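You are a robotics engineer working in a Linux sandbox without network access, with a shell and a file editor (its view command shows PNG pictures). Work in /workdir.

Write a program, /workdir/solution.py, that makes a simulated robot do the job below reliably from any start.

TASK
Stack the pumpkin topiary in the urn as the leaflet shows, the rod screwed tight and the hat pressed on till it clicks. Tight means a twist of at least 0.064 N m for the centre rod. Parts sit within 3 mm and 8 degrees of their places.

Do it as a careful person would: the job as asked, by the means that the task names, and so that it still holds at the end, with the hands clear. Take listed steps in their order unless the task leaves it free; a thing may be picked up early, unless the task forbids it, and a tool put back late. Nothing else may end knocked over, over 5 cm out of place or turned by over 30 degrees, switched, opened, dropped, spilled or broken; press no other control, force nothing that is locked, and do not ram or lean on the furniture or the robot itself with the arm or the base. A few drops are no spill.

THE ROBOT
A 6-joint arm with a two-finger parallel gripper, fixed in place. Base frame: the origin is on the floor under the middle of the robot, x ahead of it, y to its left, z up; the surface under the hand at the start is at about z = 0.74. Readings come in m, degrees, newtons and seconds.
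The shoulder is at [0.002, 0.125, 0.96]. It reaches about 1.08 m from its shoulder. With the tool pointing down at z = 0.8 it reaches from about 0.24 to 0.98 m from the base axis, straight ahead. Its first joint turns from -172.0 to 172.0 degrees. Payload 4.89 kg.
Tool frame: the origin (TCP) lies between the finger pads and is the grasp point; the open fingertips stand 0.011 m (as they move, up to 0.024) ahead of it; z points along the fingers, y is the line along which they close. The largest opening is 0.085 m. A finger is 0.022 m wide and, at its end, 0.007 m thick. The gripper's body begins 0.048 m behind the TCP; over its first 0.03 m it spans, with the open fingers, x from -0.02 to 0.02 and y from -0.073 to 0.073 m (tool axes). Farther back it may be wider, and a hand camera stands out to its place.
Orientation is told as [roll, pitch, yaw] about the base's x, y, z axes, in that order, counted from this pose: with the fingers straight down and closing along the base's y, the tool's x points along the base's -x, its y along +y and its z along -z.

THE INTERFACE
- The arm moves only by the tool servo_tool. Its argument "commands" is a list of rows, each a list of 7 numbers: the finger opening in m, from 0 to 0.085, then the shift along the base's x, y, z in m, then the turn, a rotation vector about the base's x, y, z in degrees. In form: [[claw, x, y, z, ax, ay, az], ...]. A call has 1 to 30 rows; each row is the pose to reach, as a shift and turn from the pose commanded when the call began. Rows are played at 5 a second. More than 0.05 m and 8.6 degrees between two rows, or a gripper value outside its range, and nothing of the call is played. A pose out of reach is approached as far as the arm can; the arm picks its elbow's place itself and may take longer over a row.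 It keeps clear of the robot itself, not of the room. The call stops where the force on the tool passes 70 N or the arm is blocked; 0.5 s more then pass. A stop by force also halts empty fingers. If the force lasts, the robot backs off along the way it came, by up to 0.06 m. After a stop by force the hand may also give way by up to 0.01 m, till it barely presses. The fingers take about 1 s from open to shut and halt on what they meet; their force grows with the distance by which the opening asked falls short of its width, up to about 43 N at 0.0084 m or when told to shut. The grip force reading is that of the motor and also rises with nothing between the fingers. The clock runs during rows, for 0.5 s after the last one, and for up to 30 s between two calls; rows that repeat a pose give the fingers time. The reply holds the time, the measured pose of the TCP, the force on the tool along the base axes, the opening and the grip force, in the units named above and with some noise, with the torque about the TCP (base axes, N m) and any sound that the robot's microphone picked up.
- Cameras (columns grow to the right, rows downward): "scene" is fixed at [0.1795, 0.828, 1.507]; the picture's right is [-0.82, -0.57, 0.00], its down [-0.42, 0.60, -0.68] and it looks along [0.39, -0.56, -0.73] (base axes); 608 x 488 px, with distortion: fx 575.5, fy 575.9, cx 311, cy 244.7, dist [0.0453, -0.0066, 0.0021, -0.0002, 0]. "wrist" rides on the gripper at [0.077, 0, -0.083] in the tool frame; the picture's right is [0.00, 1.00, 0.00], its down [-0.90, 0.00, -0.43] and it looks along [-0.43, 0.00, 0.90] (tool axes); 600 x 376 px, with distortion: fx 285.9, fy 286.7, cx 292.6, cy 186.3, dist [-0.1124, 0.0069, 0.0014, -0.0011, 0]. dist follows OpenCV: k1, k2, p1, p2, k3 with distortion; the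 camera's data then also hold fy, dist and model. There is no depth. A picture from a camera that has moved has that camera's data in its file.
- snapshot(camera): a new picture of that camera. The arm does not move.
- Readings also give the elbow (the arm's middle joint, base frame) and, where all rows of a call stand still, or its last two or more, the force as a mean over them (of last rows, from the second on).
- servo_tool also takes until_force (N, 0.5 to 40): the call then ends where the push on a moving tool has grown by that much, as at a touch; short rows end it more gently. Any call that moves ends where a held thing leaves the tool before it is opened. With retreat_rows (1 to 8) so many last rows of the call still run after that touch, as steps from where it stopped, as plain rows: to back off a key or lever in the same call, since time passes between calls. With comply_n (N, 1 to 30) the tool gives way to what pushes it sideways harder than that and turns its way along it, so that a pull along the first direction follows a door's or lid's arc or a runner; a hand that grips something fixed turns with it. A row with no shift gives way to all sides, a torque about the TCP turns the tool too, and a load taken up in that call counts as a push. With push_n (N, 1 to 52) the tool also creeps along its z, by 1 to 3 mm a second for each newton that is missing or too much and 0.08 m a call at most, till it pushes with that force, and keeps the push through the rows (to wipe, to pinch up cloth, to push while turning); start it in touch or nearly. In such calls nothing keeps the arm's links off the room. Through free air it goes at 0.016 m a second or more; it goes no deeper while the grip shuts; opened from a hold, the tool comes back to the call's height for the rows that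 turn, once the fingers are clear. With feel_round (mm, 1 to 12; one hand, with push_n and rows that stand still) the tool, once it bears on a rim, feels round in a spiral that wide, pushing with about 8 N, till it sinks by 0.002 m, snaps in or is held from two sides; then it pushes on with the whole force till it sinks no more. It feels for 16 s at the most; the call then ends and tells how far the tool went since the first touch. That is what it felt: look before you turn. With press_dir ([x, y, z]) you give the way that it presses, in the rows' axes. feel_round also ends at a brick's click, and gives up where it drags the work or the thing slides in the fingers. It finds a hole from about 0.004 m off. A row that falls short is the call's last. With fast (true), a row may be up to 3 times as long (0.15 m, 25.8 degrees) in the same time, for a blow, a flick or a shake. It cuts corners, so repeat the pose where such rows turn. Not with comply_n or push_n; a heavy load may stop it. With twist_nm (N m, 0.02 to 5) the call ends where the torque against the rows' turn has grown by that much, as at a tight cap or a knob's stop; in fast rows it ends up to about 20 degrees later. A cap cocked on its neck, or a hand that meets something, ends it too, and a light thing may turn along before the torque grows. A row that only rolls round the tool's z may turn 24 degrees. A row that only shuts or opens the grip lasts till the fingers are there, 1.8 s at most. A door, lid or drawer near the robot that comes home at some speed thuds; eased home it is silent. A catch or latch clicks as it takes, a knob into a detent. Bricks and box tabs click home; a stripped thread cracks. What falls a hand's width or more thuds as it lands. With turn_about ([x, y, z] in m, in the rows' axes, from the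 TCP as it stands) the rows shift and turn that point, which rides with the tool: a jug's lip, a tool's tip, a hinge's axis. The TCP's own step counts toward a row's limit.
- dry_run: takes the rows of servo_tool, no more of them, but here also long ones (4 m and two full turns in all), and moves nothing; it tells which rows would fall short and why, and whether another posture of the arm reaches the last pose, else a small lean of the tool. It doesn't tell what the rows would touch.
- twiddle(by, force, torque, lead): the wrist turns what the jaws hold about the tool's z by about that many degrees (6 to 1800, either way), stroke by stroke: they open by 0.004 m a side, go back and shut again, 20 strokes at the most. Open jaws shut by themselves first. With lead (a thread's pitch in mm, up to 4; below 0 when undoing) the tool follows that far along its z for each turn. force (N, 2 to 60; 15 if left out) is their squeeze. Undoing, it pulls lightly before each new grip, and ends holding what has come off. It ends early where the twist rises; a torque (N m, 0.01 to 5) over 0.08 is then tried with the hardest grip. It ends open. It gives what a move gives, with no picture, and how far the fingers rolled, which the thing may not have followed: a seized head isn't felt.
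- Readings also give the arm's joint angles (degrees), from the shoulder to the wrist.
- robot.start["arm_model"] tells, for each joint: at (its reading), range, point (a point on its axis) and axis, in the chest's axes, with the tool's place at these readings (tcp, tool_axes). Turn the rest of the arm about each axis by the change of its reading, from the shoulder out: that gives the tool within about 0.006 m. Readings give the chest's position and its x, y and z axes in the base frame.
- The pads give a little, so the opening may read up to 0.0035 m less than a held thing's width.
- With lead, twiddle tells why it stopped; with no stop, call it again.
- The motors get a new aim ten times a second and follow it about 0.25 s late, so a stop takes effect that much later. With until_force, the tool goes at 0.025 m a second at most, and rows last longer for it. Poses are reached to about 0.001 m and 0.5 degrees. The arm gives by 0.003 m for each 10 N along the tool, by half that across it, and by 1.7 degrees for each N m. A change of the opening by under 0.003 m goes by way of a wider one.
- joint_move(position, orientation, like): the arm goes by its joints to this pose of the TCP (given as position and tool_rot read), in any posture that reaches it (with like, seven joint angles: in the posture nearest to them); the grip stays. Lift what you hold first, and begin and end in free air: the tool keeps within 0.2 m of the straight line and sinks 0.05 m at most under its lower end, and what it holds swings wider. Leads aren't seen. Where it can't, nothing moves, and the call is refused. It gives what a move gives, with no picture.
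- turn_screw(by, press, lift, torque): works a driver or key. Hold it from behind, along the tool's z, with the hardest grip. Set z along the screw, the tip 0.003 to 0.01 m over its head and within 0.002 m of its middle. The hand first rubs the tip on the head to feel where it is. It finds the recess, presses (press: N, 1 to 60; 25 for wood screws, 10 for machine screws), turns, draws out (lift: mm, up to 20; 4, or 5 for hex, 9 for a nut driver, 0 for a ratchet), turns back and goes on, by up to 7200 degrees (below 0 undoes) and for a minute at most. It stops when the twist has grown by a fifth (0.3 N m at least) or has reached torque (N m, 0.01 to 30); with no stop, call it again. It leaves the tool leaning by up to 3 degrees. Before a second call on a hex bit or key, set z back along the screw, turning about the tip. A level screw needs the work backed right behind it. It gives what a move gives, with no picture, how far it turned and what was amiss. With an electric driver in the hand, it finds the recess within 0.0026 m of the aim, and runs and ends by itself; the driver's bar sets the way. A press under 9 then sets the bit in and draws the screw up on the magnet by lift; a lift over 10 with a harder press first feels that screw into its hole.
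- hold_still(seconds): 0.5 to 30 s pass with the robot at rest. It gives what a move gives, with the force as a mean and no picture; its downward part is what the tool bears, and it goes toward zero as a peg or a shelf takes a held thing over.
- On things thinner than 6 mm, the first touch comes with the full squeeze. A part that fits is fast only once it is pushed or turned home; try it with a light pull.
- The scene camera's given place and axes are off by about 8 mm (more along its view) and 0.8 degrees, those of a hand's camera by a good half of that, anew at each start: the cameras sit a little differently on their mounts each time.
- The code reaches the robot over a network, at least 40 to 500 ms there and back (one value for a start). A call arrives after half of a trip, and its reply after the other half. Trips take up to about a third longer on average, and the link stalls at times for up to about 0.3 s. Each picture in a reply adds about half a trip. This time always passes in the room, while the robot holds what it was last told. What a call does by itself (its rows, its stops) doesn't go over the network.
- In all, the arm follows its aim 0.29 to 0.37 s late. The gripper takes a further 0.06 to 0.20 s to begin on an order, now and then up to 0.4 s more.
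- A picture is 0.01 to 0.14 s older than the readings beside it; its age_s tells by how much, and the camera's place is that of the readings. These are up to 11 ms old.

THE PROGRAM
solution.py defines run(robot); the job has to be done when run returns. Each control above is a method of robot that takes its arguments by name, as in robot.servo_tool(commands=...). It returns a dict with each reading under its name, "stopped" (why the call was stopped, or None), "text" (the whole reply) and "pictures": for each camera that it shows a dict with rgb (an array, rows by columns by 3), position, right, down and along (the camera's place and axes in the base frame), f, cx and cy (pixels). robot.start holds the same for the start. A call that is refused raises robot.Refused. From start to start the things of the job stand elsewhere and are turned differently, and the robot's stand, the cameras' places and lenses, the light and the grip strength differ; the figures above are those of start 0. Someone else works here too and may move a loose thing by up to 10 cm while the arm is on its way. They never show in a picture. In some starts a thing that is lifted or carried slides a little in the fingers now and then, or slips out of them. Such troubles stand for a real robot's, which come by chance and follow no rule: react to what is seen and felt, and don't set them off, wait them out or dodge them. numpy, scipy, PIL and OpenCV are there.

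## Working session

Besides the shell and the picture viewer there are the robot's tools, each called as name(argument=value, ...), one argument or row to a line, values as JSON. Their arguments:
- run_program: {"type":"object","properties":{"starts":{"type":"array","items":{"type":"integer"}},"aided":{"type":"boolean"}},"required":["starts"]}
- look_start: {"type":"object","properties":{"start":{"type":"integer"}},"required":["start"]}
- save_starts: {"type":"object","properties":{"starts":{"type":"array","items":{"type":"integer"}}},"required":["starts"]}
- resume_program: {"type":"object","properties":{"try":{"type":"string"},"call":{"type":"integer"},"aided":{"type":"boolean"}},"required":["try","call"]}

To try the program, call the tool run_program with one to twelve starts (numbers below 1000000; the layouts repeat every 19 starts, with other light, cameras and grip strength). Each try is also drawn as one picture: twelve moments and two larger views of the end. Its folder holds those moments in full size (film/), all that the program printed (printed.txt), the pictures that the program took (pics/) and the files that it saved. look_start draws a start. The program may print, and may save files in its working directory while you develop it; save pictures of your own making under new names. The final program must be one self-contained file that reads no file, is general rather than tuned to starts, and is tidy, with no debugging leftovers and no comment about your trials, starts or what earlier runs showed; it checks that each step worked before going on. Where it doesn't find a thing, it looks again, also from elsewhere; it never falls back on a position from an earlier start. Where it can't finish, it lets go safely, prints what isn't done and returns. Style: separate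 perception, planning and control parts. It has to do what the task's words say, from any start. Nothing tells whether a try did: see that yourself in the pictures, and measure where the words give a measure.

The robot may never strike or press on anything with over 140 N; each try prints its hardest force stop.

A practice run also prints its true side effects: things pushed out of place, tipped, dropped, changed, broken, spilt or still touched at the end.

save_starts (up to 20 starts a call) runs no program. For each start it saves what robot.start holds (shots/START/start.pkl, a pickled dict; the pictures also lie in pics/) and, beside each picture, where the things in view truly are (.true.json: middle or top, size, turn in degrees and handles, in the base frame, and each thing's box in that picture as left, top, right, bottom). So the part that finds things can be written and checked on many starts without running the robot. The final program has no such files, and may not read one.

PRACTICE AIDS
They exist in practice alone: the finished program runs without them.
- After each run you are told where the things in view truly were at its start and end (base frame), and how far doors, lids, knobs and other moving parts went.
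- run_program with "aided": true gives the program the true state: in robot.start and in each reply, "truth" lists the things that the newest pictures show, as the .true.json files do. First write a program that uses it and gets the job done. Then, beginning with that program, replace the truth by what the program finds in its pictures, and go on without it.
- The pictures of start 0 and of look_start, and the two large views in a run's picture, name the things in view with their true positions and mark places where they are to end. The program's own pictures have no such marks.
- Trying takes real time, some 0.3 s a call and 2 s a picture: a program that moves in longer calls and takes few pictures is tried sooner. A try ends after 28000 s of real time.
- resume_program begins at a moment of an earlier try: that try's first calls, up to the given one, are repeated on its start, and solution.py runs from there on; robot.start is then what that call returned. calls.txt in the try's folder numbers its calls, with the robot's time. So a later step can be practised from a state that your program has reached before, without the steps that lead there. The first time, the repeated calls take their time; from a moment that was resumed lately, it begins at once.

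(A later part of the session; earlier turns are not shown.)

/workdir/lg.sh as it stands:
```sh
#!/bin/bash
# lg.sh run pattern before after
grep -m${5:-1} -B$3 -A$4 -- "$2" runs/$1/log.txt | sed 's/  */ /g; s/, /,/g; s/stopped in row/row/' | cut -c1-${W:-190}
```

```bash
cd /workdir && cat src/30_planning.py src/40_control.py
```

```text
# =============================================================================
# 3. Planning
# =============================================================================

APPROACH = (HOVER + 0.01, 0.025, 0.008, 0.0)      # heights over a grasp at which the hand needs room


class ArmModel:
    """Kinematics of the arm in the posture it starts in: elbow up, wrist over the tool."""

    JOINT_MARGIN = 4.0
    LEAST_ELBOW_BEND = 14.0

    def __init__(self, start):
        model = start["arm_model"]
        chest, turn = np.array(start["chest position"]), np.array(start["chest axes"]).T
        self.moving = [i for i, (low, high) in enumerate(model["range"]) if high > low]
        self.home = np.array(model["at"], float)[self.moving]
        self.points = np.array(model["point"], float)[self.moving] @ turn.T + chest
        self.axes = unit(np.array(model["axis"], float)[self.moving] @ turn.T)
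        self.tcp = turn @ np.array(model["tcp"]) + chest
        self.tool = turn @ Rotation.from_matrix(np.array(model["tool_axes"]).T).as_matrix()
        self.low, self.high = (np.array(model["range"], float)[self.moving]
                               + [self.JOINT_MARGIN, -self.JOINT_MARGIN]).T
        self.low[2] = self.LEAST_ELBOW_BEND
        self.home_yaw = azimuth(-self.tool[:, 0])

    def forward(self, joints):
        """For rows of joint angles: joint points, joint axes, TCP and tool axes."""
        count = len(joints)
        turn, shift = np.tile(np.eye(3), (count, 1, 1)), np.zeros((count, 3))
        points, axes = [], []
        for i, (point, axis) in enumerate(zip(self.points, self.axes)):
            points.append(turn @ point + shift)
            axes.append(turn @ axis)
            turn = turn @ rotation(np.outer(joints[:, i] - self.home[i], axis))
            shift = points[-1] - turn @ point
        return np.stack(points, 1), np.stack(axes, 1), turn @ self.tcp + shift, turn @ self.tool

    def natural_yaw(self, point):
        """The yaw at which the last joint is in the middle of its range."""
        return self.home_yaw + self.home[5] + self.swing(point)

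    def swing(self, point):
        pivot = self.points[0]
        return azimuth(point - pivot) - azimuth(self.tcp - pivot)

    def inverse(self, poses):
        """Joint angles for each pose, and whether the arm gets there within its limits."""
        goal = np.array([pose.point for pose in poses])
        goal_axes = np.array([pose.axes for pose in poses])
        joints = np.tile(self.home, (len(poses), 1))
        joints[:, 0] += [self.swing(pose.point) for pose in poses]
        joints[:, 5] = [self.natural_yaw(pose.point) - pose.yaw for pose in poses]
        for _ in range(25):
            points, axes, tcp, tool = self.forward(joints)
            twist = np.radians(rotation_vector(goal_axes @ tool.transpose(0, 2, 1)))
            error = np.hstack([goal - tcp, 0.3 * twist])
            miss = np.linalg.norm(error, axis=1)
            if miss.max() < 2e-4:
                break
            jacobian = np.concatenate([np.cross(axes, tcp[:, None] - points), 0.3 * axes], 2)
            normal = jacobian @ jacobian.transpose(0, 2, 1) + 1e-5 * np.eye(6)
            step = np.degrees(np.linalg.solve(normal, jacobian @ error[..., None])[..., 0])
            joints += step * np.minimum(1, 20 / (np.abs(step).max(1, keepdims=True) + 1e-9))
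            joints[:, 2] = np.maximum(joints[:, 2], self.low[2] / 2)
        within = ((joints >= self.low) & (joints <= self.high)).all(1)
        return joints, within & (miss < 1e-3) & (np.abs(joints[:, 4] - 90) < 70)

    def link_spheres(self, joints):
        """Spheres (x, y, z, radius) round the forearm and the wrist, for rows of joint angles."""
        points, _, _, tool = self.forward(joints)
        elbow, first, second, flange = points[:, 2], points[:, 3], points[:, 4], points[:, 5]
        out = -tool[:, :, 2]
        centre = flange + out * np.sum((second - flange) * out, 1, keepdims=True)
        links = [(elbow, first, 9), (first, second + 0.02 * unit(second - first), 5),
                 (second - 0.02 * unit(centre - second), centre, 4), (centre + 0.02 * out, flange, 4)]
        places = np.concatenate([np.linspace(a, b, count, axis=1) for a, b, count in links], 1)
        return np.concatenate([places, np.full(places.shape[:2] + (1,), 0.055)], 2)


def part_spheres(part):
    """Spheres over a part, in whatever frame the part is given in."""
    kind = part.kind
    if kind is ROD:
        thick = kind.radius
        own = np.linspace(-UP, UP, 12) * (kind.height / 2 - thick)
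    else:
        thick = 0.003 if kind is HAT else kind.height / 2
        own = circle(kind.radius - thick, thick - kind.height / 2, 12)[0]
    return np.c_[part.to_base(own), np.full(len(own), thick)]


class Obstacles:
    """Distances to all that stands on the table; most of it is taken as upright cylinders."""

    def __init__(self, scene):
        self.scene = scene
        posts = []
        if scene.moss is not None:
            x, y, z = scene.moss
            posts += [(x, y, URN_RADIUS, z + 0.002), (x, y, 0.003, z + STUD_HEIGHT)]
        if scene.peg is not None:
            posts.append((*scene.peg[:2], 0.004, scene.table + PEG_TOP))
        for part in scene.loose + [scene.place(index) for index in range(scene.mounted)]:
            posts += self.posts_of(part)
        self.posts = posts

    @staticmethod
    def posts_of(part):
        kind, (x, y, _) = part.kind, part.centre
        if kind is HAT:
            return [(x, y, kind.radius, part.foot[2] + 0.004), (x, y, kind.grip / 2, part.top[2])]
        return [(x, y, kind.radius, part.top[2])]

    def distance(self, places):
        def beside_and_above(beside, above):
            return np.where((beside > 0) & (above > 0), np.hypot(beside, above), np.maximum(beside, above))

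        scene, z = self.scene, places[..., 2]
        nearest = np.full(z.shape, 1.0)
        for x, y, radius, top in self.posts:
            beside = np.hypot(places[..., 0] - x, places[..., 1] - y) - radius
            nearest = np.minimum(nearest, beside_and_above(beside, z - top))
        if scene.moss is not None:
            beside = box_distance((places - scene.moss) @ rotation(scene.urn_yaw * UP), PLINTH.radius + 0.002, 0.0)
            nearest = np.minimum(nearest, beside_and_above(beside, z - scene.table - PLINTH_HEIGHT))
        for tray in scene.trays:
            beside = np.abs(tray_distance(tray, places) + 0.003) - 0.003
            nearest = np.minimum(nearest, beside_and_above(beside, z - scene.table - TRAY_RIM))
        if scene.cloth_distance is not None:
            beside = scene.cloth_distance(places)
            for inset, height in CLOTH_TIERS:
                nearest = np.minimum(nearest, beside_and_above(beside + inset, z - scene.table - height))
        if scene.leaflet is not None:
            lean = np.radians(LEAFLET_LEAN)
            setback = np.clip(z - scene.table, 0, LEAFLET_HEIGHT) * np.tan(lean)
            before = (setback - scene.leaflet.to_own(places)[..., 0]) * np.cos(lean) - 0.003
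            nearest = np.minimum(nearest, np.maximum(before, z - scene.table - LEAFLET_HEIGHT - 0.01))
        return nearest


def approach_opening(kind):
    return kind.grip + (0.022 if kind in (ROD, HAT) else 0.016)


def grip_poses(part, yaw, lean):
    """Poses that hold an upright part from this side: the deep hold first, then a shallow one."""
    kind, pose = part.kind, Pose(part.centre, yaw, lean)
    if kind is ROD:
        return [replace(pose, point=part.top - 0.022 * UP)]
    sine, cosine = np.sin(np.radians(max(lean, 0.1))), np.cos(np.radians(lean))
    corner = np.array([-PAD_WIDTH / 2, 0, fingertip_reach(kind.grip)])
    level, up = np.array([cosine, 0, sine]), np.array([sine, 0, -cosine])
    # The pads' lowest corner comes `below` the middle of the part, and `bearing` below its widest band.
    if kind is HAT:
        depths = [(kind.height / 2 - 0.005, 0.006)]
    elif kind is COLLAR:
        depths = [(0.0037, 0.004)]
    else:
        depths = [(below, below) for below in (min(0.014, kind.height / 2 - 0.003), 0.006)]
    poses = []
    for below, bearing in depths:
        back = -bearing * sine / cosine
        front = min(bearing * cosine / sine, PAD_WIDTH / cosine + back)
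        poses.append(pose.with_tool_point_at(corner + below * up + (back + front) / 2 * level, part.centre))
    return poses


def rod_passes(held, length):
    """Whether the rod misses palm and camera when it stands out of a held part by this length."""
    x, _, z = (held.top + np.outer(np.linspace(0, length, 20), held.axis)).T
    palm = (z < -0.046) & (x - ROD.radius < 0.021 + 0.017 * (z < -0.08))
    camera = (z < -0.082) & (x + ROD.radius > 0.064)
    return length < 0 or not (palm | camera).any()


def upright_attitude(held):
    """Lean and roll of the tool that make a held part stand upright, as far as the tool can lean."""
    x, y, z = TOOL_DOWN @ held.axis * -np.sign(held.axis[2])
    return float(np.clip(-np.degrees(np.arcsin(x)), -30, 48)), float(np.degrees(np.arctan2(y, max(z, 0.5))))


def next_aim(misses, catch):
    """Where a pin most likely is, as a shift from where it was seen, now that it was missed at these
    shifts. A part goes over the pin when it comes within `catch` of it."""
    shifts = square_grid(np.linspace(-5 * catch, 5 * catch, 41))
    chance = (1 + np.sum(shifts ** 2, -1) / catch ** 2) ** -2.0
    for miss in misses:
        chance *= 1 - 0.9 * np.exp(-(np.linalg.norm(shifts - at_height(miss, 0.0), axis=-1) / catch) ** 4)
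    return shifts[np.unravel_index(ndimage.gaussian_filter(chance, 2.5).argmax(), chance.shape)]


class Planner:
    """Chooses poses and paths that the arm can reach without touching anything."""

    PATH_MARGIN = 0.015
    LEANS = (THREADING_LEAN, 14.0, 0.0, 35.0, 42.0)

    def __init__(self, model, scene, hand):
        self.model, self.scene, self.hand = model, scene, hand

    def supposing(self, **changes):
        """A planner for the scene with some things changed or left out."""
        return Planner(self.model, replace(self.scene, **changes), self.hand)

    # ---- Reach and room ----

    @property
    def hub(self):
        """A place in open space, between the base and the urn, where the tool can take any attitude."""
        bearing = 0.0 if self.scene.moss is None else np.clip(azimuth(self.scene.moss), -50, 90)
        return 0.52 * heading(bearing) + (self.scene.table + 0.34) * UP

    def clearance(self, poses, openings, held=None):
        """For each pose the least gap round fingers, hand, arm and held part, with the fingers at
        each of the openings; -1 if out of reach."""
        obstacles = Obstacles(self.scene)
        joints, reached = self.model.inverse(poses)
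        fingers = np.vstack([finger_spheres(opening) for opening in np.atleast_1d(openings)])
        body = hand_spheres(np.max(openings))
        if held is not None:
            fingers = np.vstack([fingers, part_spheres(held)])

        def gaps(spheres, table_counts):
            distance = obstacles.distance(spheres[..., :3])
            if table_counts:
                distance = np.minimum(distance, spheres[..., 2] - self.scene.table)
            return (distance - spheres[..., 3]).min(1)

        # The bulkier and the less exactly known a piece of the robot is, the more room it gets.
        gap = np.minimum.reduce([gaps(np.array([pose.placed(fingers) for pose in poses]), False),
                                 gaps(np.array([pose.placed(body) for pose in poses]), True) - 0.003,
                                 gaps(self.model.link_spheres(joints), True) - 0.010])
        return np.where(reached, gap, -1.0)

    def swung(self, pose):
        """The pose with the whole arm swung a little toward the hub, and so away from the robot's body."""
        turn = np.clip(self.model.swing(self.hub) - self.model.swing(pose.point), -8.0, 8.0)
        return pose.turned(rotation(turn * UP), self.model.points[0])

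    def robot_accepts(self, poses):
        """Whether the robot, which knows its own body, would reach these poses by way of the hub."""
        leaving, coming = self.swung(self.hand.pose), self.swung(poses[0])
        way = [leaving, replace(leaving, point=self.hub), replace(coming, point=self.hub), coming]
        return self.hand.rehearse(way + poses)[len(way):].all()

    def best(self, options, openings, held=None, enough=0.015, least=0.001):
        """Of options (poses, cost), the last pose of the one that has room at the lowest cost, or None."""
        if not options:
            return None
        gaps = np.split(self.clearance([pose for poses, _ in options for pose in poses], openings, held),
                        np.cumsum([len(poses) for poses, _ in options])[:-1])
        rated = sorted((cost + 3 * max(0.0, 1 - gap.min() / enough), k)
                       for k, ((_, cost), gap) in enumerate(zip(options, gaps)) if gap.min() >= least)
        return next((options[k][0][-1] for _, k in rated if self.robot_accepts(options[k][0])), None)

    def yaws(self, point, step, phase=0.0):
        """All yaws phase + k * step that the last joint allows near this point."""
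        middle = self.model.natural_yaw(point)
        first = middle + wrap(phase - middle, step)
        return [yaw for yaw in first + step * np.arange(-180 // step, 180 // step + 1) if abs(yaw - middle) < 178]

    # ---- Paths ----

    def way_points(self, start, goal):
        """Poses that a path may go through: over its ends, from there toward the hub, and at the hub."""
        places = [self.hub]
        for end, other in ((start, goal), (goal, start)):
            inward = unit(at_height(self.hub - end.point, 0.0))
            heights = {end.point[2] + rise for rise in (0.02, 0.06, 0.12, 0.2)} | {other.point[2]}
            places += [at_height(end.point + shift * inward, z) for shift in (0.0, 0.12) for z in heights
                       if end.point[2] < z < self.hub[2] + 0.1]
        return [replace(end, point=place) for place in places for end in (start, goal)] + \
               [self.swung(end.raised(rise)) for end in (start, goal) for rise in (0.0, 0.06, 0.12)]

    def path(self, goal):
        """The shortest clear way from here to goal, through as few way points as will do."""
        hand = self.hand
        nodes = [hand.pose, goal] + self.way_points(hand.pose, goal)
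        gaps = self.clearance(nodes, hand.gap, hand.held)
        if gaps[1] < 0:
            raise Trouble("a pose that is needed is blocked or out of reach")

        def room_needed(poses):
            points = np.array([pose.point for pose in poses])
            near_ends = [max(gaps[k], -0.02) - 0.002 + 0.1 * np.linalg.norm(points - nodes[k].point, axis=1)
                         for k in (0, 1)]
            return np.minimum(self.PATH_MARGIN, np.minimum(*near_ends))

        @lru_cache(maxsize=None)
        def is_clear(a, b):
            poses = nodes[a].steps_to(nodes[b], 0.012, 5.0)
            return (self.clearance(poses, hand.gap, hand.held) >= room_needed(poses)).all()

        places = np.array([(*pose.point, pose.yaw / 400, pose.lean / 200) for pose in nodes])
        length = np.linalg.norm(places[:, None] - places, axis=-1) + 0.03
        length[:, gaps < room_needed(nodes)] = np.inf
        while True:
            before = csgraph.dijkstra(length, indices=0, return_predecessors=True)[1]
            if before[1] < 0:
                raise Trouble("no clear path was found for the arm")
            legs = [(before[1], 1)]
            while legs[0][0] != 0:
                legs.insert(0, (before[legs[0][0]], legs[0][0]))
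            blocked = next((leg for leg in legs if not is_clear(*leg)), None)
            if blocked is None:
                route = [nodes[end] for _, end in legs]
                blocked = next((leg for leg, reached in zip(legs, hand.rehearse(route)) if not reached), None)
                if blocked is None:
                    return route
            length[blocked] = np.inf

    # ---- Poses to look from ----

    @staticmethod
    def camera_pose(target, distance, yaw, lean, aside=(0.0, 0.0)):
        """The pose from which the hand camera sees target, `aside` of the picture's middle."""
        pitch = np.radians(CAMERA_PITCH)
        along, down = np.array([-np.sin(pitch), 0, np.cos(pitch)]), np.array([-np.cos(pitch), 0, -np.sin(pitch)])
        ray = unit(along + aside[0] * np.array([0.0, 1.0, 0.0]) + aside[1] * down)
        return Pose(target, yaw, lean).with_tool_point_at(CAMERA_IN_TOOL + distance * ray, target)

    def close_view(self, target, distance, yaw, lean=CAMERA_PITCH, aside=(0.0, 0.0)):
        """A free pose near the one asked for, from which the hand camera sees target, or None."""
        options = [([self.camera_pose(target, distance + farther, turned, lean + steeper, aside)],
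                    abs(turned - yaw) / 100 + 20 * farther + steeper / 8)
                   for farther in (0.0, 0.04, 0.08) for steeper in (0, 15, 30) for turned in self.yaws(target, 15, yaw)]
        return self.best(options, self.hand.gap, self.hand.held, enough=0.03, least=0.012)

    def high_view(self, target, turn=0.0):
        """A pose over all that stands on the table, as near as can be to looking down on target, or None."""
        options = []
        for share in np.arange(0, 0.9, 0.1):
            place = at_height(target + share * (self.hub - target), self.scene.table)
            options += [([self.camera_pose(place, 0.44, self.model.natural_yaw(place) + turn + more, 15.0)],
                         10 * share + abs(more) / 60) for more in (0, -25, 25, -50, 50)]
        return self.best(options, self.hand.gap, self.hand.held)

    # ---- Poses to work in ----

    def grasp(self, part, rod_length):
        """A pose that holds an upright part and leaves a way for the rod, if that is to stand out of the
        part; None if there is none. A collar is safest with each pad square on a leaf."""
        kind, options = part.kind, []
        leans = {ROD: (0.0, 14.0, 27.0), HAT: np.arange(0.0, 43.0, 7.0)}.get(kind, self.LEANS)
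        for rank, lean in enumerate(leans):
            for yaw in self.yaws(part.centre, LOBE / 2 if kind is COLLAR else LOBE / 4, part.yaw):
                between_leaves = kind is COLLAR and abs(wrap(yaw - part.yaw, LOBE)) < LOBE / 4
                for shallow, pose in enumerate(grip_poses(part, yaw, lean)):
                    cost = 5 * rank + 25 * between_leaves + 1.2 * shallow + abs(yaw - self.hand.pose.yaw) / 400
                    if rod_passes(pose.holding(part), rod_length):
                        options.append(([pose.raised(rise) for rise in APPROACH], cost))
        return self.best_grasp(part, options, least=0.001)

    def grasp_of_fallen(self, collar):
        """A pose that holds a collar in any attitude by two leaves that are about level; None if there is none."""
        fingers, options = finger_spheres(approach_opening(COLLAR)), []
        for leaf in heading(np.arange(LOBE / 2, 360, LOBE)) @ collar.frame.T:
            slope = turn_between(unit(at_height(leaf, 0.0)), leaf)
            for yaw in self.yaws(collar.centre, 360, azimuth(leaf) - 90) if abs(leaf[2]) < 0.45 else ():
                for pose in (each for lean in self.LEANS for each in grip_poses(collar, yaw, lean)):
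                    pose = pose.turned(slope, collar.centre)
                    if pose.placed(fingers)[:, 2].min() > self.scene.support(collar.centre) + 0.002:
                        options.append(([pose.raised(rise) for rise in APPROACH], abs(leaf[2])))
        return self.best_grasp(collar, options, least=-0.002)

    def best_grasp(self, part, options, least):
        """The fingers need room all the way in as they shut, or they would take a tray's rim along."""
        sweep = (approach_opening(part.kind), part.kind.grip + 0.001)
        return self.supposing(loose=self.scene.others(part), peg=None).best(options, sweep, enough=0.008, least=least)

    def dragging(self, collar):
        """A pose with the shut fingers on a collar, or None, and the shift that takes the collar into the open."""
        planner = self.supposing(loose=self.scene.others(collar))
        shifts = heading(np.arange(0, 360, 10.0))[:, None] * np.linspace(0, 0.045, 10)[:, None]
        room = Obstacles(planner.scene).distance(standing(COLLAR, collar.centre, self.scene).centre + shifts)
        shift = shifts[np.minimum(room, 0.05).sum(1).argmax(), -1]
        spot = collar.top + COLLAR.radius / 2 * unit(shift)
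        poses = [Pose(spot, yaw, lean).with_tool_point_at(fingertip_reach(0.0) * UP, spot)
                 for lean in (0.0, 14.0, 27.0) for yaw in self.yaws(spot, 15.0)]
        options = [([pose.shifted(shift), pose.raised(HOVER), pose], pose.lean / 10) for pose in poses]
        return planner.best(options, 0.0, enough=0.008), shift

    def setting_pose(self, place, travel):
        """The pose that sets the held part upright on its place, coming from `travel` above it; or None."""
        held, now = self.hand.held, self.hand.pose
        lean, roll = upright_attitude(held)
        if held.kind in STACK:
            yaws = self.yaws(place.centre, LOBE, place.yaw - Pose(now.point, 0.0, lean, roll).carrying(held).yaw)
        else:
            yaws = self.yaws(place.centre, 15.0, now.yaw)
        wished = self.model.natural_yaw(place.centre) if held.kind is ROD else now.yaw
        options = []
        for yaw in yaws:
            pose = Pose(place.foot, yaw, lean, roll).with_tool_point_at(held.foot, place.foot)
            options.append(([pose.raised(travel), pose.raised(travel / 2), pose], abs(yaw - wished) / 100))
        return self.supposing(mounted=0).best(options, approach_opening(held.kind), enough=0.02, least=-0.002)

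    def free_place(self, kind):
        """A place for a part on the open table, on the robot's side of the urn."""
        scene = self.scene
        around = heading(azimuth(self.hub - scene.moss if apart(self.hub, scene.moss) > 0.1 else -scene.moss)
                         + np.arange(-80, 81, 10.0))
        places = np.concatenate([scene.moss + radius * around for radius in (0.15, 0.18, 0.21)])
        places[:, 2] = scene.table + TRAY_RIM
        room = np.minimum(Obstacles(scene).distance(places), 0.07) - 0.05 * np.linalg.norm(places - self.hub, axis=1)
        return standing(kind, places[room.argmax()], scene)


# =============================================================================
# 4. Control
# =============================================================================


class Hand:
    """Moves the tool, and keeps the newest readings and what the fingers hold."""

    ROW_SHIFT, ROW_TURN, ROWS_PER_CALL = 0.035, 7.0, 30

    def __init__(self, robot, model):
        self.robot, self.model = robot, model
        self.reading = robot.start
        self.opening = FULL_OPEN      # what the fingers are told
        self.held = None              # the part between them, in the tool's frame
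        self.heard = ""

    @property
    def pose(self):
        point = np.array(self.reading["position"], float)
        roll, lean, yaw = self.reading["tool_rot"]
        expected = self.model.natural_yaw(point) - self.reading["joint angles"][-1]
        return Pose(point, expected + wrap(yaw - expected), lean, roll)

    @property
    def width(self):
        return float(self.reading["grip_width"])

    @property
    def gap(self):
        """The width between the fingers during the next move."""
        return self.opening if self.held is None else self.held.kind.grip

    @property
    def carried(self):
        """The held part in the base frame."""
        return self.pose.carrying(self.held)

    def grips(self, kind):
        return -0.007 < self.width - kind.grip < 0.005 and self.width > 0.006

    def command(self, control, **arguments):
        """Call a control of the robot, keep its readings, and see that a held part is still there."""
        try:
            self.reading = reply = control(**arguments)
        except self.robot.Refused as refusal:
            raise Trouble(f"the robot refused a move: {refusal}") from refusal
        self.heard += f" {reply.get('heard') or ''}"
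        if self.held is not None and ("left the tool" in (reply["stopped"] or "") or not self.grips(self.held.kind)):
            name, self.held = self.held.kind.name, None
            raise Trouble(f"the {name} slipped out of the fingers")
        return reply

    def rows(self, poses):
        start, rows, last = self.pose, [], np.zeros(3)
        for pose in poses:
            turn = rotation_vector(pose.axes @ start.axes.T)
            last = min((turn, turn - 360 * unit(turn)), key=lambda way: np.linalg.norm(way - last))
            rows.append([self.opening, *(pose.point - start.point), *last])
        return np.array(rows).tolist()

    def play(self, poses, **options):
        """Go through these poses, a row for each; returns why that stopped early, or None."""
        for chunk in np.array_split(np.arange(len(poses)), -(-len(poses) // self.ROWS_PER_CALL)):
            rows = self.rows([poses[k] for k in chunk])
            stopped = self.command(self.robot.servo_tool, commands=rows, **options)["stopped"]
            if stopped:
                return stopped
        return None

    def rehearse(self, route):
        """For each leg of a route: whether the robot would get through it."""
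        for stretch in (1, 1.5, 2, 3, 5, 9):
            legs = [a.steps_to(b, 0.04 * stretch, 12.0 * stretch) for a, b in zip([self.pose] + route, route)]
            if sum(map(len, legs)) <= self.ROWS_PER_CALL:
                break
        leg_of_row = [k for k, leg in enumerate(legs) for _ in leg]
        reached = np.ones(len(route), bool)
        try:
            text = self.robot.dry_run(commands=self.rows(sum(legs, [])))["text"]
        except self.robot.Refused:
            return ~reached
        short = re.search(r"would fall short: rows? ([\d, ]+)", text)
        if short:
            reached[[leg_of_row[int(row) - 1] for row in re.findall(r"\d+", short.group(1))]] = False
        return reached

    def follow(self, route):
        """Go through free air along these way points, and come to rest."""
        poses = [pose for a, b in zip([self.pose] + route, route)
                 for pose in a.steps_to(b, self.ROW_SHIFT, self.ROW_TURN)]
        stopped = self.play(poses + poses[-1:])
        if stopped:
            raise Trouble(f"a move was stopped: {stopped}")
        if np.linalg.norm(self.pose.point - route[-1].point) > 0.008:
            raise Trouble("the arm did not get to where it was sent")

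    def line_up(self, in_tool, place, rises):
        """Bring a point that rides with the tool over a place in stages; going down takes up the play."""
        for rise in rises:
            self.follow([self.pose.with_tool_point_at(in_tool, place + rise * UP)])

    def feel_along(self, shift, force, row):
        """Go straight by this shift, `row` at a time; True if something was touched on the way."""
        return self.play(self.pose.steps_to(self.pose.shifted(shift), row, 3.0), until_force=force) is not None

    def load(self):
        """Force and torque on the tool, at rest."""
        reply = self.command(self.robot.hold_still, seconds=0.5)
        return np.array(reply.get("mean force", reply["force"]), float), np.array(reply["wrist_torque"], float)

    def give_way(self, pivot, may_turn):
        """Yield a little to a push from the side and to a twist about `pivot`; False if there is neither."""
        force, torque = self.load()
        push, twist = at_height(force, 0.0), at_height(torque - np.cross(pivot - self.pose.point, force), 0.0)
        pushed, twisted = np.linalg.norm(push) > 0.7, may_turn and np.linalg.norm(twist) > 0.05
        if pushed or twisted:
            pose = self.pose.turned(rotation(1.2 * twisted * unit(twist)), pivot)
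            self.play([pose.shifted(pushed * (0.0004 * unit(push) + 0.00015 * push))] * 2)
        return pushed or twisted

    def set_opening(self, opening):
        self.held, self.opening = None, float(np.clip(opening, 0.0, FULL_OPEN))
        self.play([self.pose] * 3)

    def take(self, part):
        """Shut the fingers on a part; the pads bring it to their middle."""
        self.set_opening(0.0)
        if not self.grips(part.kind):
            raise Trouble(f"the fingers shut to {1000 * self.width:.0f} mm, which does not suit the {part.kind.name}")
        held = self.pose.holding(part)
        self.held = held.moved(np.array([0.0, -held.centre[1], 0.0]))

    def twiddle(self, by, torque):
        """Turn what is between the fingers; returns whether the twist rose to `torque`."""
        self.held = None
        reply = self.command(self.robot.twiddle, by=by, force=15, torque=torque, lead=THREAD_PITCH_MM)
        self.opening = min(FULL_OPEN, self.width)
        return "rose to the torque" in (reply["stopped"] or "")
```

```bash
cd /workdir && awk '{print $4}' runs/044_start59/calls.txt | uniq -c | awk '$1>5' ; awk '{print $4}' runs/044_start59/calls.txt | cat -n | awk 'BEGIN{p="";c=0}{if($2==p){c++}else{if(c>8)print p,c,"ends",$1-1;c=1;p=$2}}'; W=230 ./lg.sh 044_start60 "did not get" 14 12
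```

```text
     11 servo_tool
      6 dry_run
      8 servo_tool
      8 servo_tool
      8 servo_tool
      8 servo_tool
    194 dry_run
    182 dry_run
      8 servo_tool
      7 servo_tool
servo_tool 11 ends 73
dry_run 194 ends 414
dry_run 182 ends 598
 # 1 PIC 2 scene survey
 . 5 survey 2.5 [-0.1401,-0.743,1.0724] [0.0,1.3,-5.9] F [-0.2,-0.6,-0.2] T [0.02,0.02,0.0] g 0.0851 0.1 dry3 {'out of reach,approached as far as the arm can': "row 2 (row 2: the arm would meet the robot's body; short by 0.004 m a
PRINT Trying again: the arm did not get to where it was sent.
 . 6 get_clear.set_opening 3.9 [-0.1404,-0.743,1.0722] [0.1,1.2,-5.9] F [-0.2,-0.26,-0.02] T [0.01,0.01,0.02] g 0.0851 0.1 
 # 7 PIC 3 scene survey
 . 12 survey 8.5 [0.1215,-0.5867,1.0729] [-0.1,15.2,-68.2] F [0.3,0.2,-0.3] T [0.03,-0.03,0.02] g 0.0851 0.0 dry4 
 # 13 PIC 4 wrist survey
 . 16 survey 11.6 [0.2968,-0.4832,1.0735] [0.0,15.1,-73.9] F [0.5,-0.2,0.6] T [0.01,0.01,0.02] g 0.0851 0.0 dry2 
 # 17 PIC 5 wrist survey
 . 20 survey 14.6 [0.4704,-0.3822,1.0711] [0.0,14.9,-79.6] F [0.4,-0.4,-0.8] T [0.0,0.02,0.0] g 0.0851 0.0 dry2 
 # 21 PIC 6 wrist survey
 # 22 PIC 7 scene survey
M calibrate moss in the urn [ 0.3082 -0.5518 0.81 ] tilt 0.0 sup 0.98 vis 0.67 moved [0. 0. 0.] err [ 0.2 0.2 29. ] truetilt 0 yawerr -16.0
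M furn (array([ 0.31 ,-0.881,0.74 ]),-90) [(array([ 0.12 ,-0.679]),0),(array([ 0.497,-0.677]),173)] True
M update_parts [('purple',[0.25,-0.808]),('orange',[0.125,-0.824]),('witch ',[0.476,-0.629]),('leaf c',[0.327,-0.811]),('centre',[0.455,-0.727]),('leaf c',[0.284,-0.666]),('white ',[0.108,-0.434])] known 7
```

```bash
cd /workdir && head -12 runs/044_start60/log.txt | cut -c1-700; head -8 runs/044_start60/calls.txt; echo; sed -n 215,222p runs/044_start59/calls.txt; grep -n "dry194\|dry18\|dry3[0-9][0-9]" runs/044_start59/log.txt | cut -c1-1500
```

```text
  # 1 PIC 2 scene survey
  . 5 survey 2.5 [-0.1401, -0.743, 1.0724] [0.0, 1.3, -5.9] F [-0.2, -0.6, -0.2] T [0.02, 0.02, 0.0] g 0.0851 0.1  dry3  {'out of reach, approached as far as the arm can': "row 2 (row 2: the arm would meet the robot's body; short by 0.004 m and 1.0 degrees)"}
PRINT Trying again: the arm did not get to where it was sent.
  . 6 get_clear.set_opening 3.9 [-0.1404, -0.743, 1.0722] [0.1, 1.2, -5.9] F [-0.2, -0.26, -0.02] T [0.01, 0.01, 0.02] g 0.0851 0.1    
  # 7 PIC 3 scene survey
  . 12 survey 8.5 [0.1215, -0.5867, 1.0729] [-0.1, 15.2, -68.2] F [0.3, 0.2, -0.3] T [0.03, -0.03, 0.02] g 0.0851 0.0  dry4  
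  # 13 PIC 4 wrist survey
  . 16 survey 11.6 [0.2968, -0.4832, 1.0735] [0.0, 15.1, -73.9] F [0.5, -0.2, 0.6] T [0.01, 0.01, 0.02] g 0.0851 0.0  dry2  
  # 17 PIC 5 wrist survey
  . 20 survey 14.6 [0.4704, -0.3822, 1.0711] [0.0, 14.9, -79.6] F [0.4, -0.4, -0.8] T [0.0, 0.02, 0.0] g 0.0851 0.0  dry2  
  # 21 PIC 6 wrist survey
  # 22 PIC 7 scene survey
1 0.1 s snapshot
2 0.7 s dry_run
3 0.9 s dry_run
4 1.1 s dry_run
5 2.5 s servo_tool
6 3.9 s servo_tool
7 4.1 s snapshot
8 4.6 s dry_run

215 454.1 s servo_tool
216 456.6 s servo_tool
217 459.2 s servo_tool
218 461.1 s servo_tool
219 462.8 s servo_tool
220 463.0 s snapshot
221 463.7 s dry_run
222 463.9 s dry_run
192:  . 415 locate.close_views 510.2 [-0.0959, -0.5317, 0.8474] [-0.2, 25.5, -38.5] F [0.0, -0.1, 0.5] T [-0.02, -0.01, 0.03] g 0.0852 0.1  dry194  
195:  . 599 fetch.pick 552.9 [-0.1144, -0.5151, 0.8188] [0.2, 35.0, -39.9] F [-0.2, 0.0, -0.7] T [0.0, 0.02, 0.02] g 0.0572 0.0  dry182  
```

```bash
cd /workdir && W=220 ./lg.sh 044_start60 "shut to 0" 45 14
```

```text
 . 159 slide_on.give_way 381.0 [0.3111,-0.555,0.926] [0.1,26.9,-49.3] F [-0.4,1.5,0.0] T [0.03,0.06,0.02] g 0.0429 29.8 foot 0.8999 
 . 160 slide_on.feel_along 383.6 [0.3109,-0.5545,0.8842] [0.1,26.9,-49.3] F [0.9,0.4,-0.4] T [-0.05,-0.04,0.03] g 0.0429 30.4 foot 0.8581 
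 . 161 slide_on.feel_along 386.1 [0.3106,-0.5554,0.876] [0.1,26.9,-49.3] F [-0.3,0.7,-0.8] T [-0.05,0.02,0.01] g 0.0429 30.7 foot 0.8499 row 9: TOUCH 
 . 162 let_go_and_rise.set_opening 388.0 [0.3106,-0.5554,0.876] [0.1,26.9,-49.3] F [-0.28,0.07,0.19] T [0.0,0.02,-0.01] g 0.0591 0.0 
 . 163 set_on_place.let_go_and_rise 390.0 [0.3121,-0.5534,1.0201] [0.1,26.9,-49.3] F [0.7,-0.4,0.1] T [0.01,0.01,0.02] g 0.0591 0.1 
 # 164 PIC 28 wrist set_on_place.is_on_stack
M shows_on_stack True
 . 168 locate.close_views 393.9 [0.1239,-0.4612,0.8498] [0.3,25.3,-52.7] F [0.5,-0.2,0.5] T [0.01,-0.01,0.02] g 0.0854 0.1 dry3 
 # 169 PIC 29 wrist locate.close_views
M update_parts [('white ',[0.108,-0.434])] known 4
 . 172 fetch.pick 396.4 [0.113,-0.44,0.8173] [-0.2,26.8,-52.4] F [-0.6,0.3,0.9] T [0.0,0.02,0.01] g 0.0649 0.0 dry2 
 # 173 PIC 30 wrist fetch.pick
M confirm white pumpkin [ 0.1082 -0.4345 0.7572] tilt 0.0 sup 0.87 vis 1.00 moved [ 0.3 -0.2 0. ] err [0.2 0.5 0.2] truetilt 0 yawerr -0.1
 . 174 pick.feel_along 399.1 [0.1117,-0.4397,0.7778] [-0.2,26.8,-52.4] F [0.5,-0.4,0.2] T [0.0,-0.01,-0.04] g 0.0649 0.1 
 . 175 pick.feel_along 400.8 [0.1113,-0.4385,0.7676] [-0.2,26.8,-52.4] F [0.1,0.2,0.1] T [-0.02,0.01,-0.01] g 0.0649 0.1 
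 . 176 take.set_opening 402.9 [0.1115,-0.4385,0.7676] [-0.4,27.2,-52.5] F [0.18,0.04,-0.05] T [0.02,-0.05,-0.02] g 0.048 30.3 
 . 177 fetch.pick 404.3 [0.1102,-0.4407,0.8271] [-0.3,27.2,-52.5] F [-0.6,0.1,-0.2] T [-0.03,0.03,0.03] g 0.048 29.8 foot 0.7992 
 . 178 pick.load 405.5 [0.1103,-0.4407,0.827] [-0.4,27.2,-52.5] F [0.03,-0.04,-0.08] T [-0.02,-0.02,-0.01] g 0.048 29.9 foot 0.7991 
 . 182 carry_to_urn 410.5 [0.3679,-0.659,0.984] [0.1,27.0,-61.5] F [-0.7,0.6,-0.1] T [0.01,0.0,-0.01] g 0.048 30.4 foot 0.9561 dry3 
 # 183 PIC 31 wrist carry_to_urn
M moss [ 0.30788733 -0.55218701 0.8096746 ] [-0.2 -0. 0. ] err [-0.1 -0.2 28.7] truetilt 0 yawerr -16.0
M measure_held white pumpkin [ 0.3654 -0.6549 0.9728] tilt 0.3 sup 0.92 vis 0.80 moved [-0.1 -0.4 -0.7] err [ 0.4 0.1 -1.2] truetilt 0 yawerr 0.4
 . 186 line_up_over_urn 413.3 [0.3123,-0.5572,0.9956] [-0.5,27.4,-61.3] F [-0.3,0.4,-1.0] T [-0.03,0.0,0.0] g 0.048 30.8 foot 0.9677 dry2 
 # 187 PIC 32 wrist line_up_over_urn
M moss [ 0.30758366 -0.55181712 0.8096746 ] [-0.4 0.4 0. ] err [-0.4 0.2 28.7] truetilt 0 yawerr -16.0
M measure_held white pumpkin [ 0.3098 -0.5532 0.9853] tilt 0.8 sup 0.95 vis 0.79 moved [ 0.1 -0.5 0.1] err [-0.2 -0.2 -0.7] truetilt 1 yawerr -0.1
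 . 188 find_mouth.line_up 415.0 [0.31,-0.5573,0.9859] [-0.5,27.4,-61.3] F [0.3,-0.8,-0.1] T [0.01,0.02,-0.01] g 0.048 30.2 foot 0.9580 
 . 189 find_mouth.line_up 416.2 [0.3116,-0.557,0.9807] [-0.5,27.4,-61.3] F [0.4,-0.2,0.0] T [0.02,-0.02,0.03] g 0.048 30.3 foot 0.9528 
 . 190 find_mouth.line_up 417.4 [0.3093,-0.5565,0.9764] [-0.5,27.4,-61.3] F [0.7,0.6,0.2] T [0.0,0.01,0.0] g 0.048 30.5 foot 0.9485 
 . 191 find_mouth.feel_along 419.4 [0.3099,-0.5559,0.9686] [-0.5,27.4,-61.3] F [1.2,-0.2,-0.1] T [0.0,-0.01,-0.03] g 0.048 30.4 foot 0.9407 
 . 192 slide_on.feel_along 423.3 [0.3097,-0.556,0.8957] [-0.4,27.3,-61.3] F [2.1,-1.0,0.3] T [-0.02,-0.07,0.02] g 0.048 30.4 foot 0.8678 
 . 193 slide_on.feel_along 425.6 [0.3097,-0.5563,0.8868] [-0.4,27.4,-61.3] F [0.4,0.8,-0.5] T [0.0,0.01,-0.03] g 0.048 29.9 foot 0.8589 row 8: TOUCH 
 . 194 let_go_and_rise.set_opening 427.4 [0.3098,-0.5563,0.8868] [-0.4,27.4,-61.3] F [0.33,0.03,-0.07] T [0.03,0.0,-0.01] g 0.0643 0.0 
 . 195 set_on_place.let_go_and_rise 429.2 [0.3101,-0.557,1.0203] [-0.5,27.4,-61.3] F [0.5,-1.1,0.4] T [-0.01,0.0,0.0] g 0.0643 0.0 
 # 196 PIC 33 wrist set_on_place.is_on_stack
M shows_on_stack True
 . 200 locate.close_views 434.0 [0.3573,-0.8009,0.8353] [0.3,25.5,19.0] F [0.2,-0.1,-0.1] T [-0.03,0.01,-0.01] g 0.0846 0.1 dry3 
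 # 201 PIC 34 wrist locate.close_views
M update_parts [('purple',[0.25,-0.809]),('leaf c',[0.328,-0.812])] known 3
 . 204 fetch.pick 436.3 [0.3295,-0.8114,0.8153] [0.1,26.8,18.8] F [0.1,-0.5,0.9] T [-0.01,-0.04,0.0] g 0.06 0.0 dry2 
 # 205 PIC 35 wrist fetch.pick
M confirm leaf collar [ 0.3274 -0.8124 0.7442] tilt 0.0 sup 0.99 vis 1.00 moved [-0.2 0. 0. ] err [-0.6 -0.4 0.2] truetilt 0 yawerr 0.1
 . 206 pick.feel_along 439.0 [0.3329,-0.8108,0.7763] [0.0,26.8,18.9] F [0.1,-0.9,0.5] T [0.0,-0.02,0.02] g 0.06 0.0 
 . 207 pick.feel_along 440.7 [0.3309,-0.8115,0.765] [0.1,26.8,18.9] F [1.1,-1.2,0.1] T [0.01,0.01,0.03] g 0.06 0.1 
 . 208 take.set_opening 443.1 [0.3311,-0.8117,0.7661] [0.0,26.8,18.8] F [0.17,0.11,1.78] T [0.01,-0.01,0.06] g 0.0 23.0 
PRINT Trying again: the fingers shut to 0 mm,which does not suit the leaf collar.
 . 209 get_clear.set_opening 444.9 [0.3313,-0.812,0.7665] [-0.1,26.8,18.8] F [0.5,-1.16,3.2] T [0.01,-0.02,-0.01] g 0.0117 0.1 
 . 210 get_clear.feel_along 449.9 [0.3311,-0.8111,0.8697] [0.0,26.8,18.8] F [0.2,-0.6,0.3] T [-0.02,0.02,0.03] g 0.0123 0.0 
 . 213 is_on_stack 453.2 [0.339,-0.5406,1.0068] [-0.1,25.7,18.5] F [0.5,0.6,-0.4] T [0.0,0.01,0.01] g 0.0123 0.0 dry2 
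 # 214 PIC 36 wrist is_on_stack
M shows_on_stack False
 . 217 lay_out_collars.askew_collar 457.8 [0.1105,-0.5986,1.0732] [0.2,14.9,-69.4] F [0.9,-0.3,0.0] T [-0.04,0.04,-0.01] g 0.0851 0.0 dry2 
 # 218 PIC 37 wrist lay_out_collars.askew_collar
 . 221 lay_out_collars.askew_collar 460.8 [0.2879,-0.5001,1.0712] [-0.2,15.2,-75.7] F [0.4,0.1,0.6] T [0.01,-0.03,0.0] g 0.0851 0.1 dry2 
 # 222 PIC 38 wrist lay_out_collars.askew_collar
 . 225 lay_out_collars.askew_collar 463.9 [0.4636,-0.4009,1.0742] [0.2,14.8,-81.1] F [0.1,0.9,0.1] T [0.01,-0.01,-0.04] g 0.0851 0.2 dry2 
 # 226 PIC 39 wrist lay_out_collars.askew_collar
M update_parts [('purple',[0.25,-0.81]),('witch ',[0.476,-0.63]),('leaf c',[0.409,-0.843])] known 3
 . 229 lay_out_collars.askew_collar 469.8 [0.4087,-0.8307,0.8477] [-0.3,0.1,-125.9] F [0.5,-0.1,-0.4] T [0.01,0.01,-0.02] g 0.0851 0.0 dry2 
 # 230 PIC 40 wrist lay_out_collars.askew_collar
```

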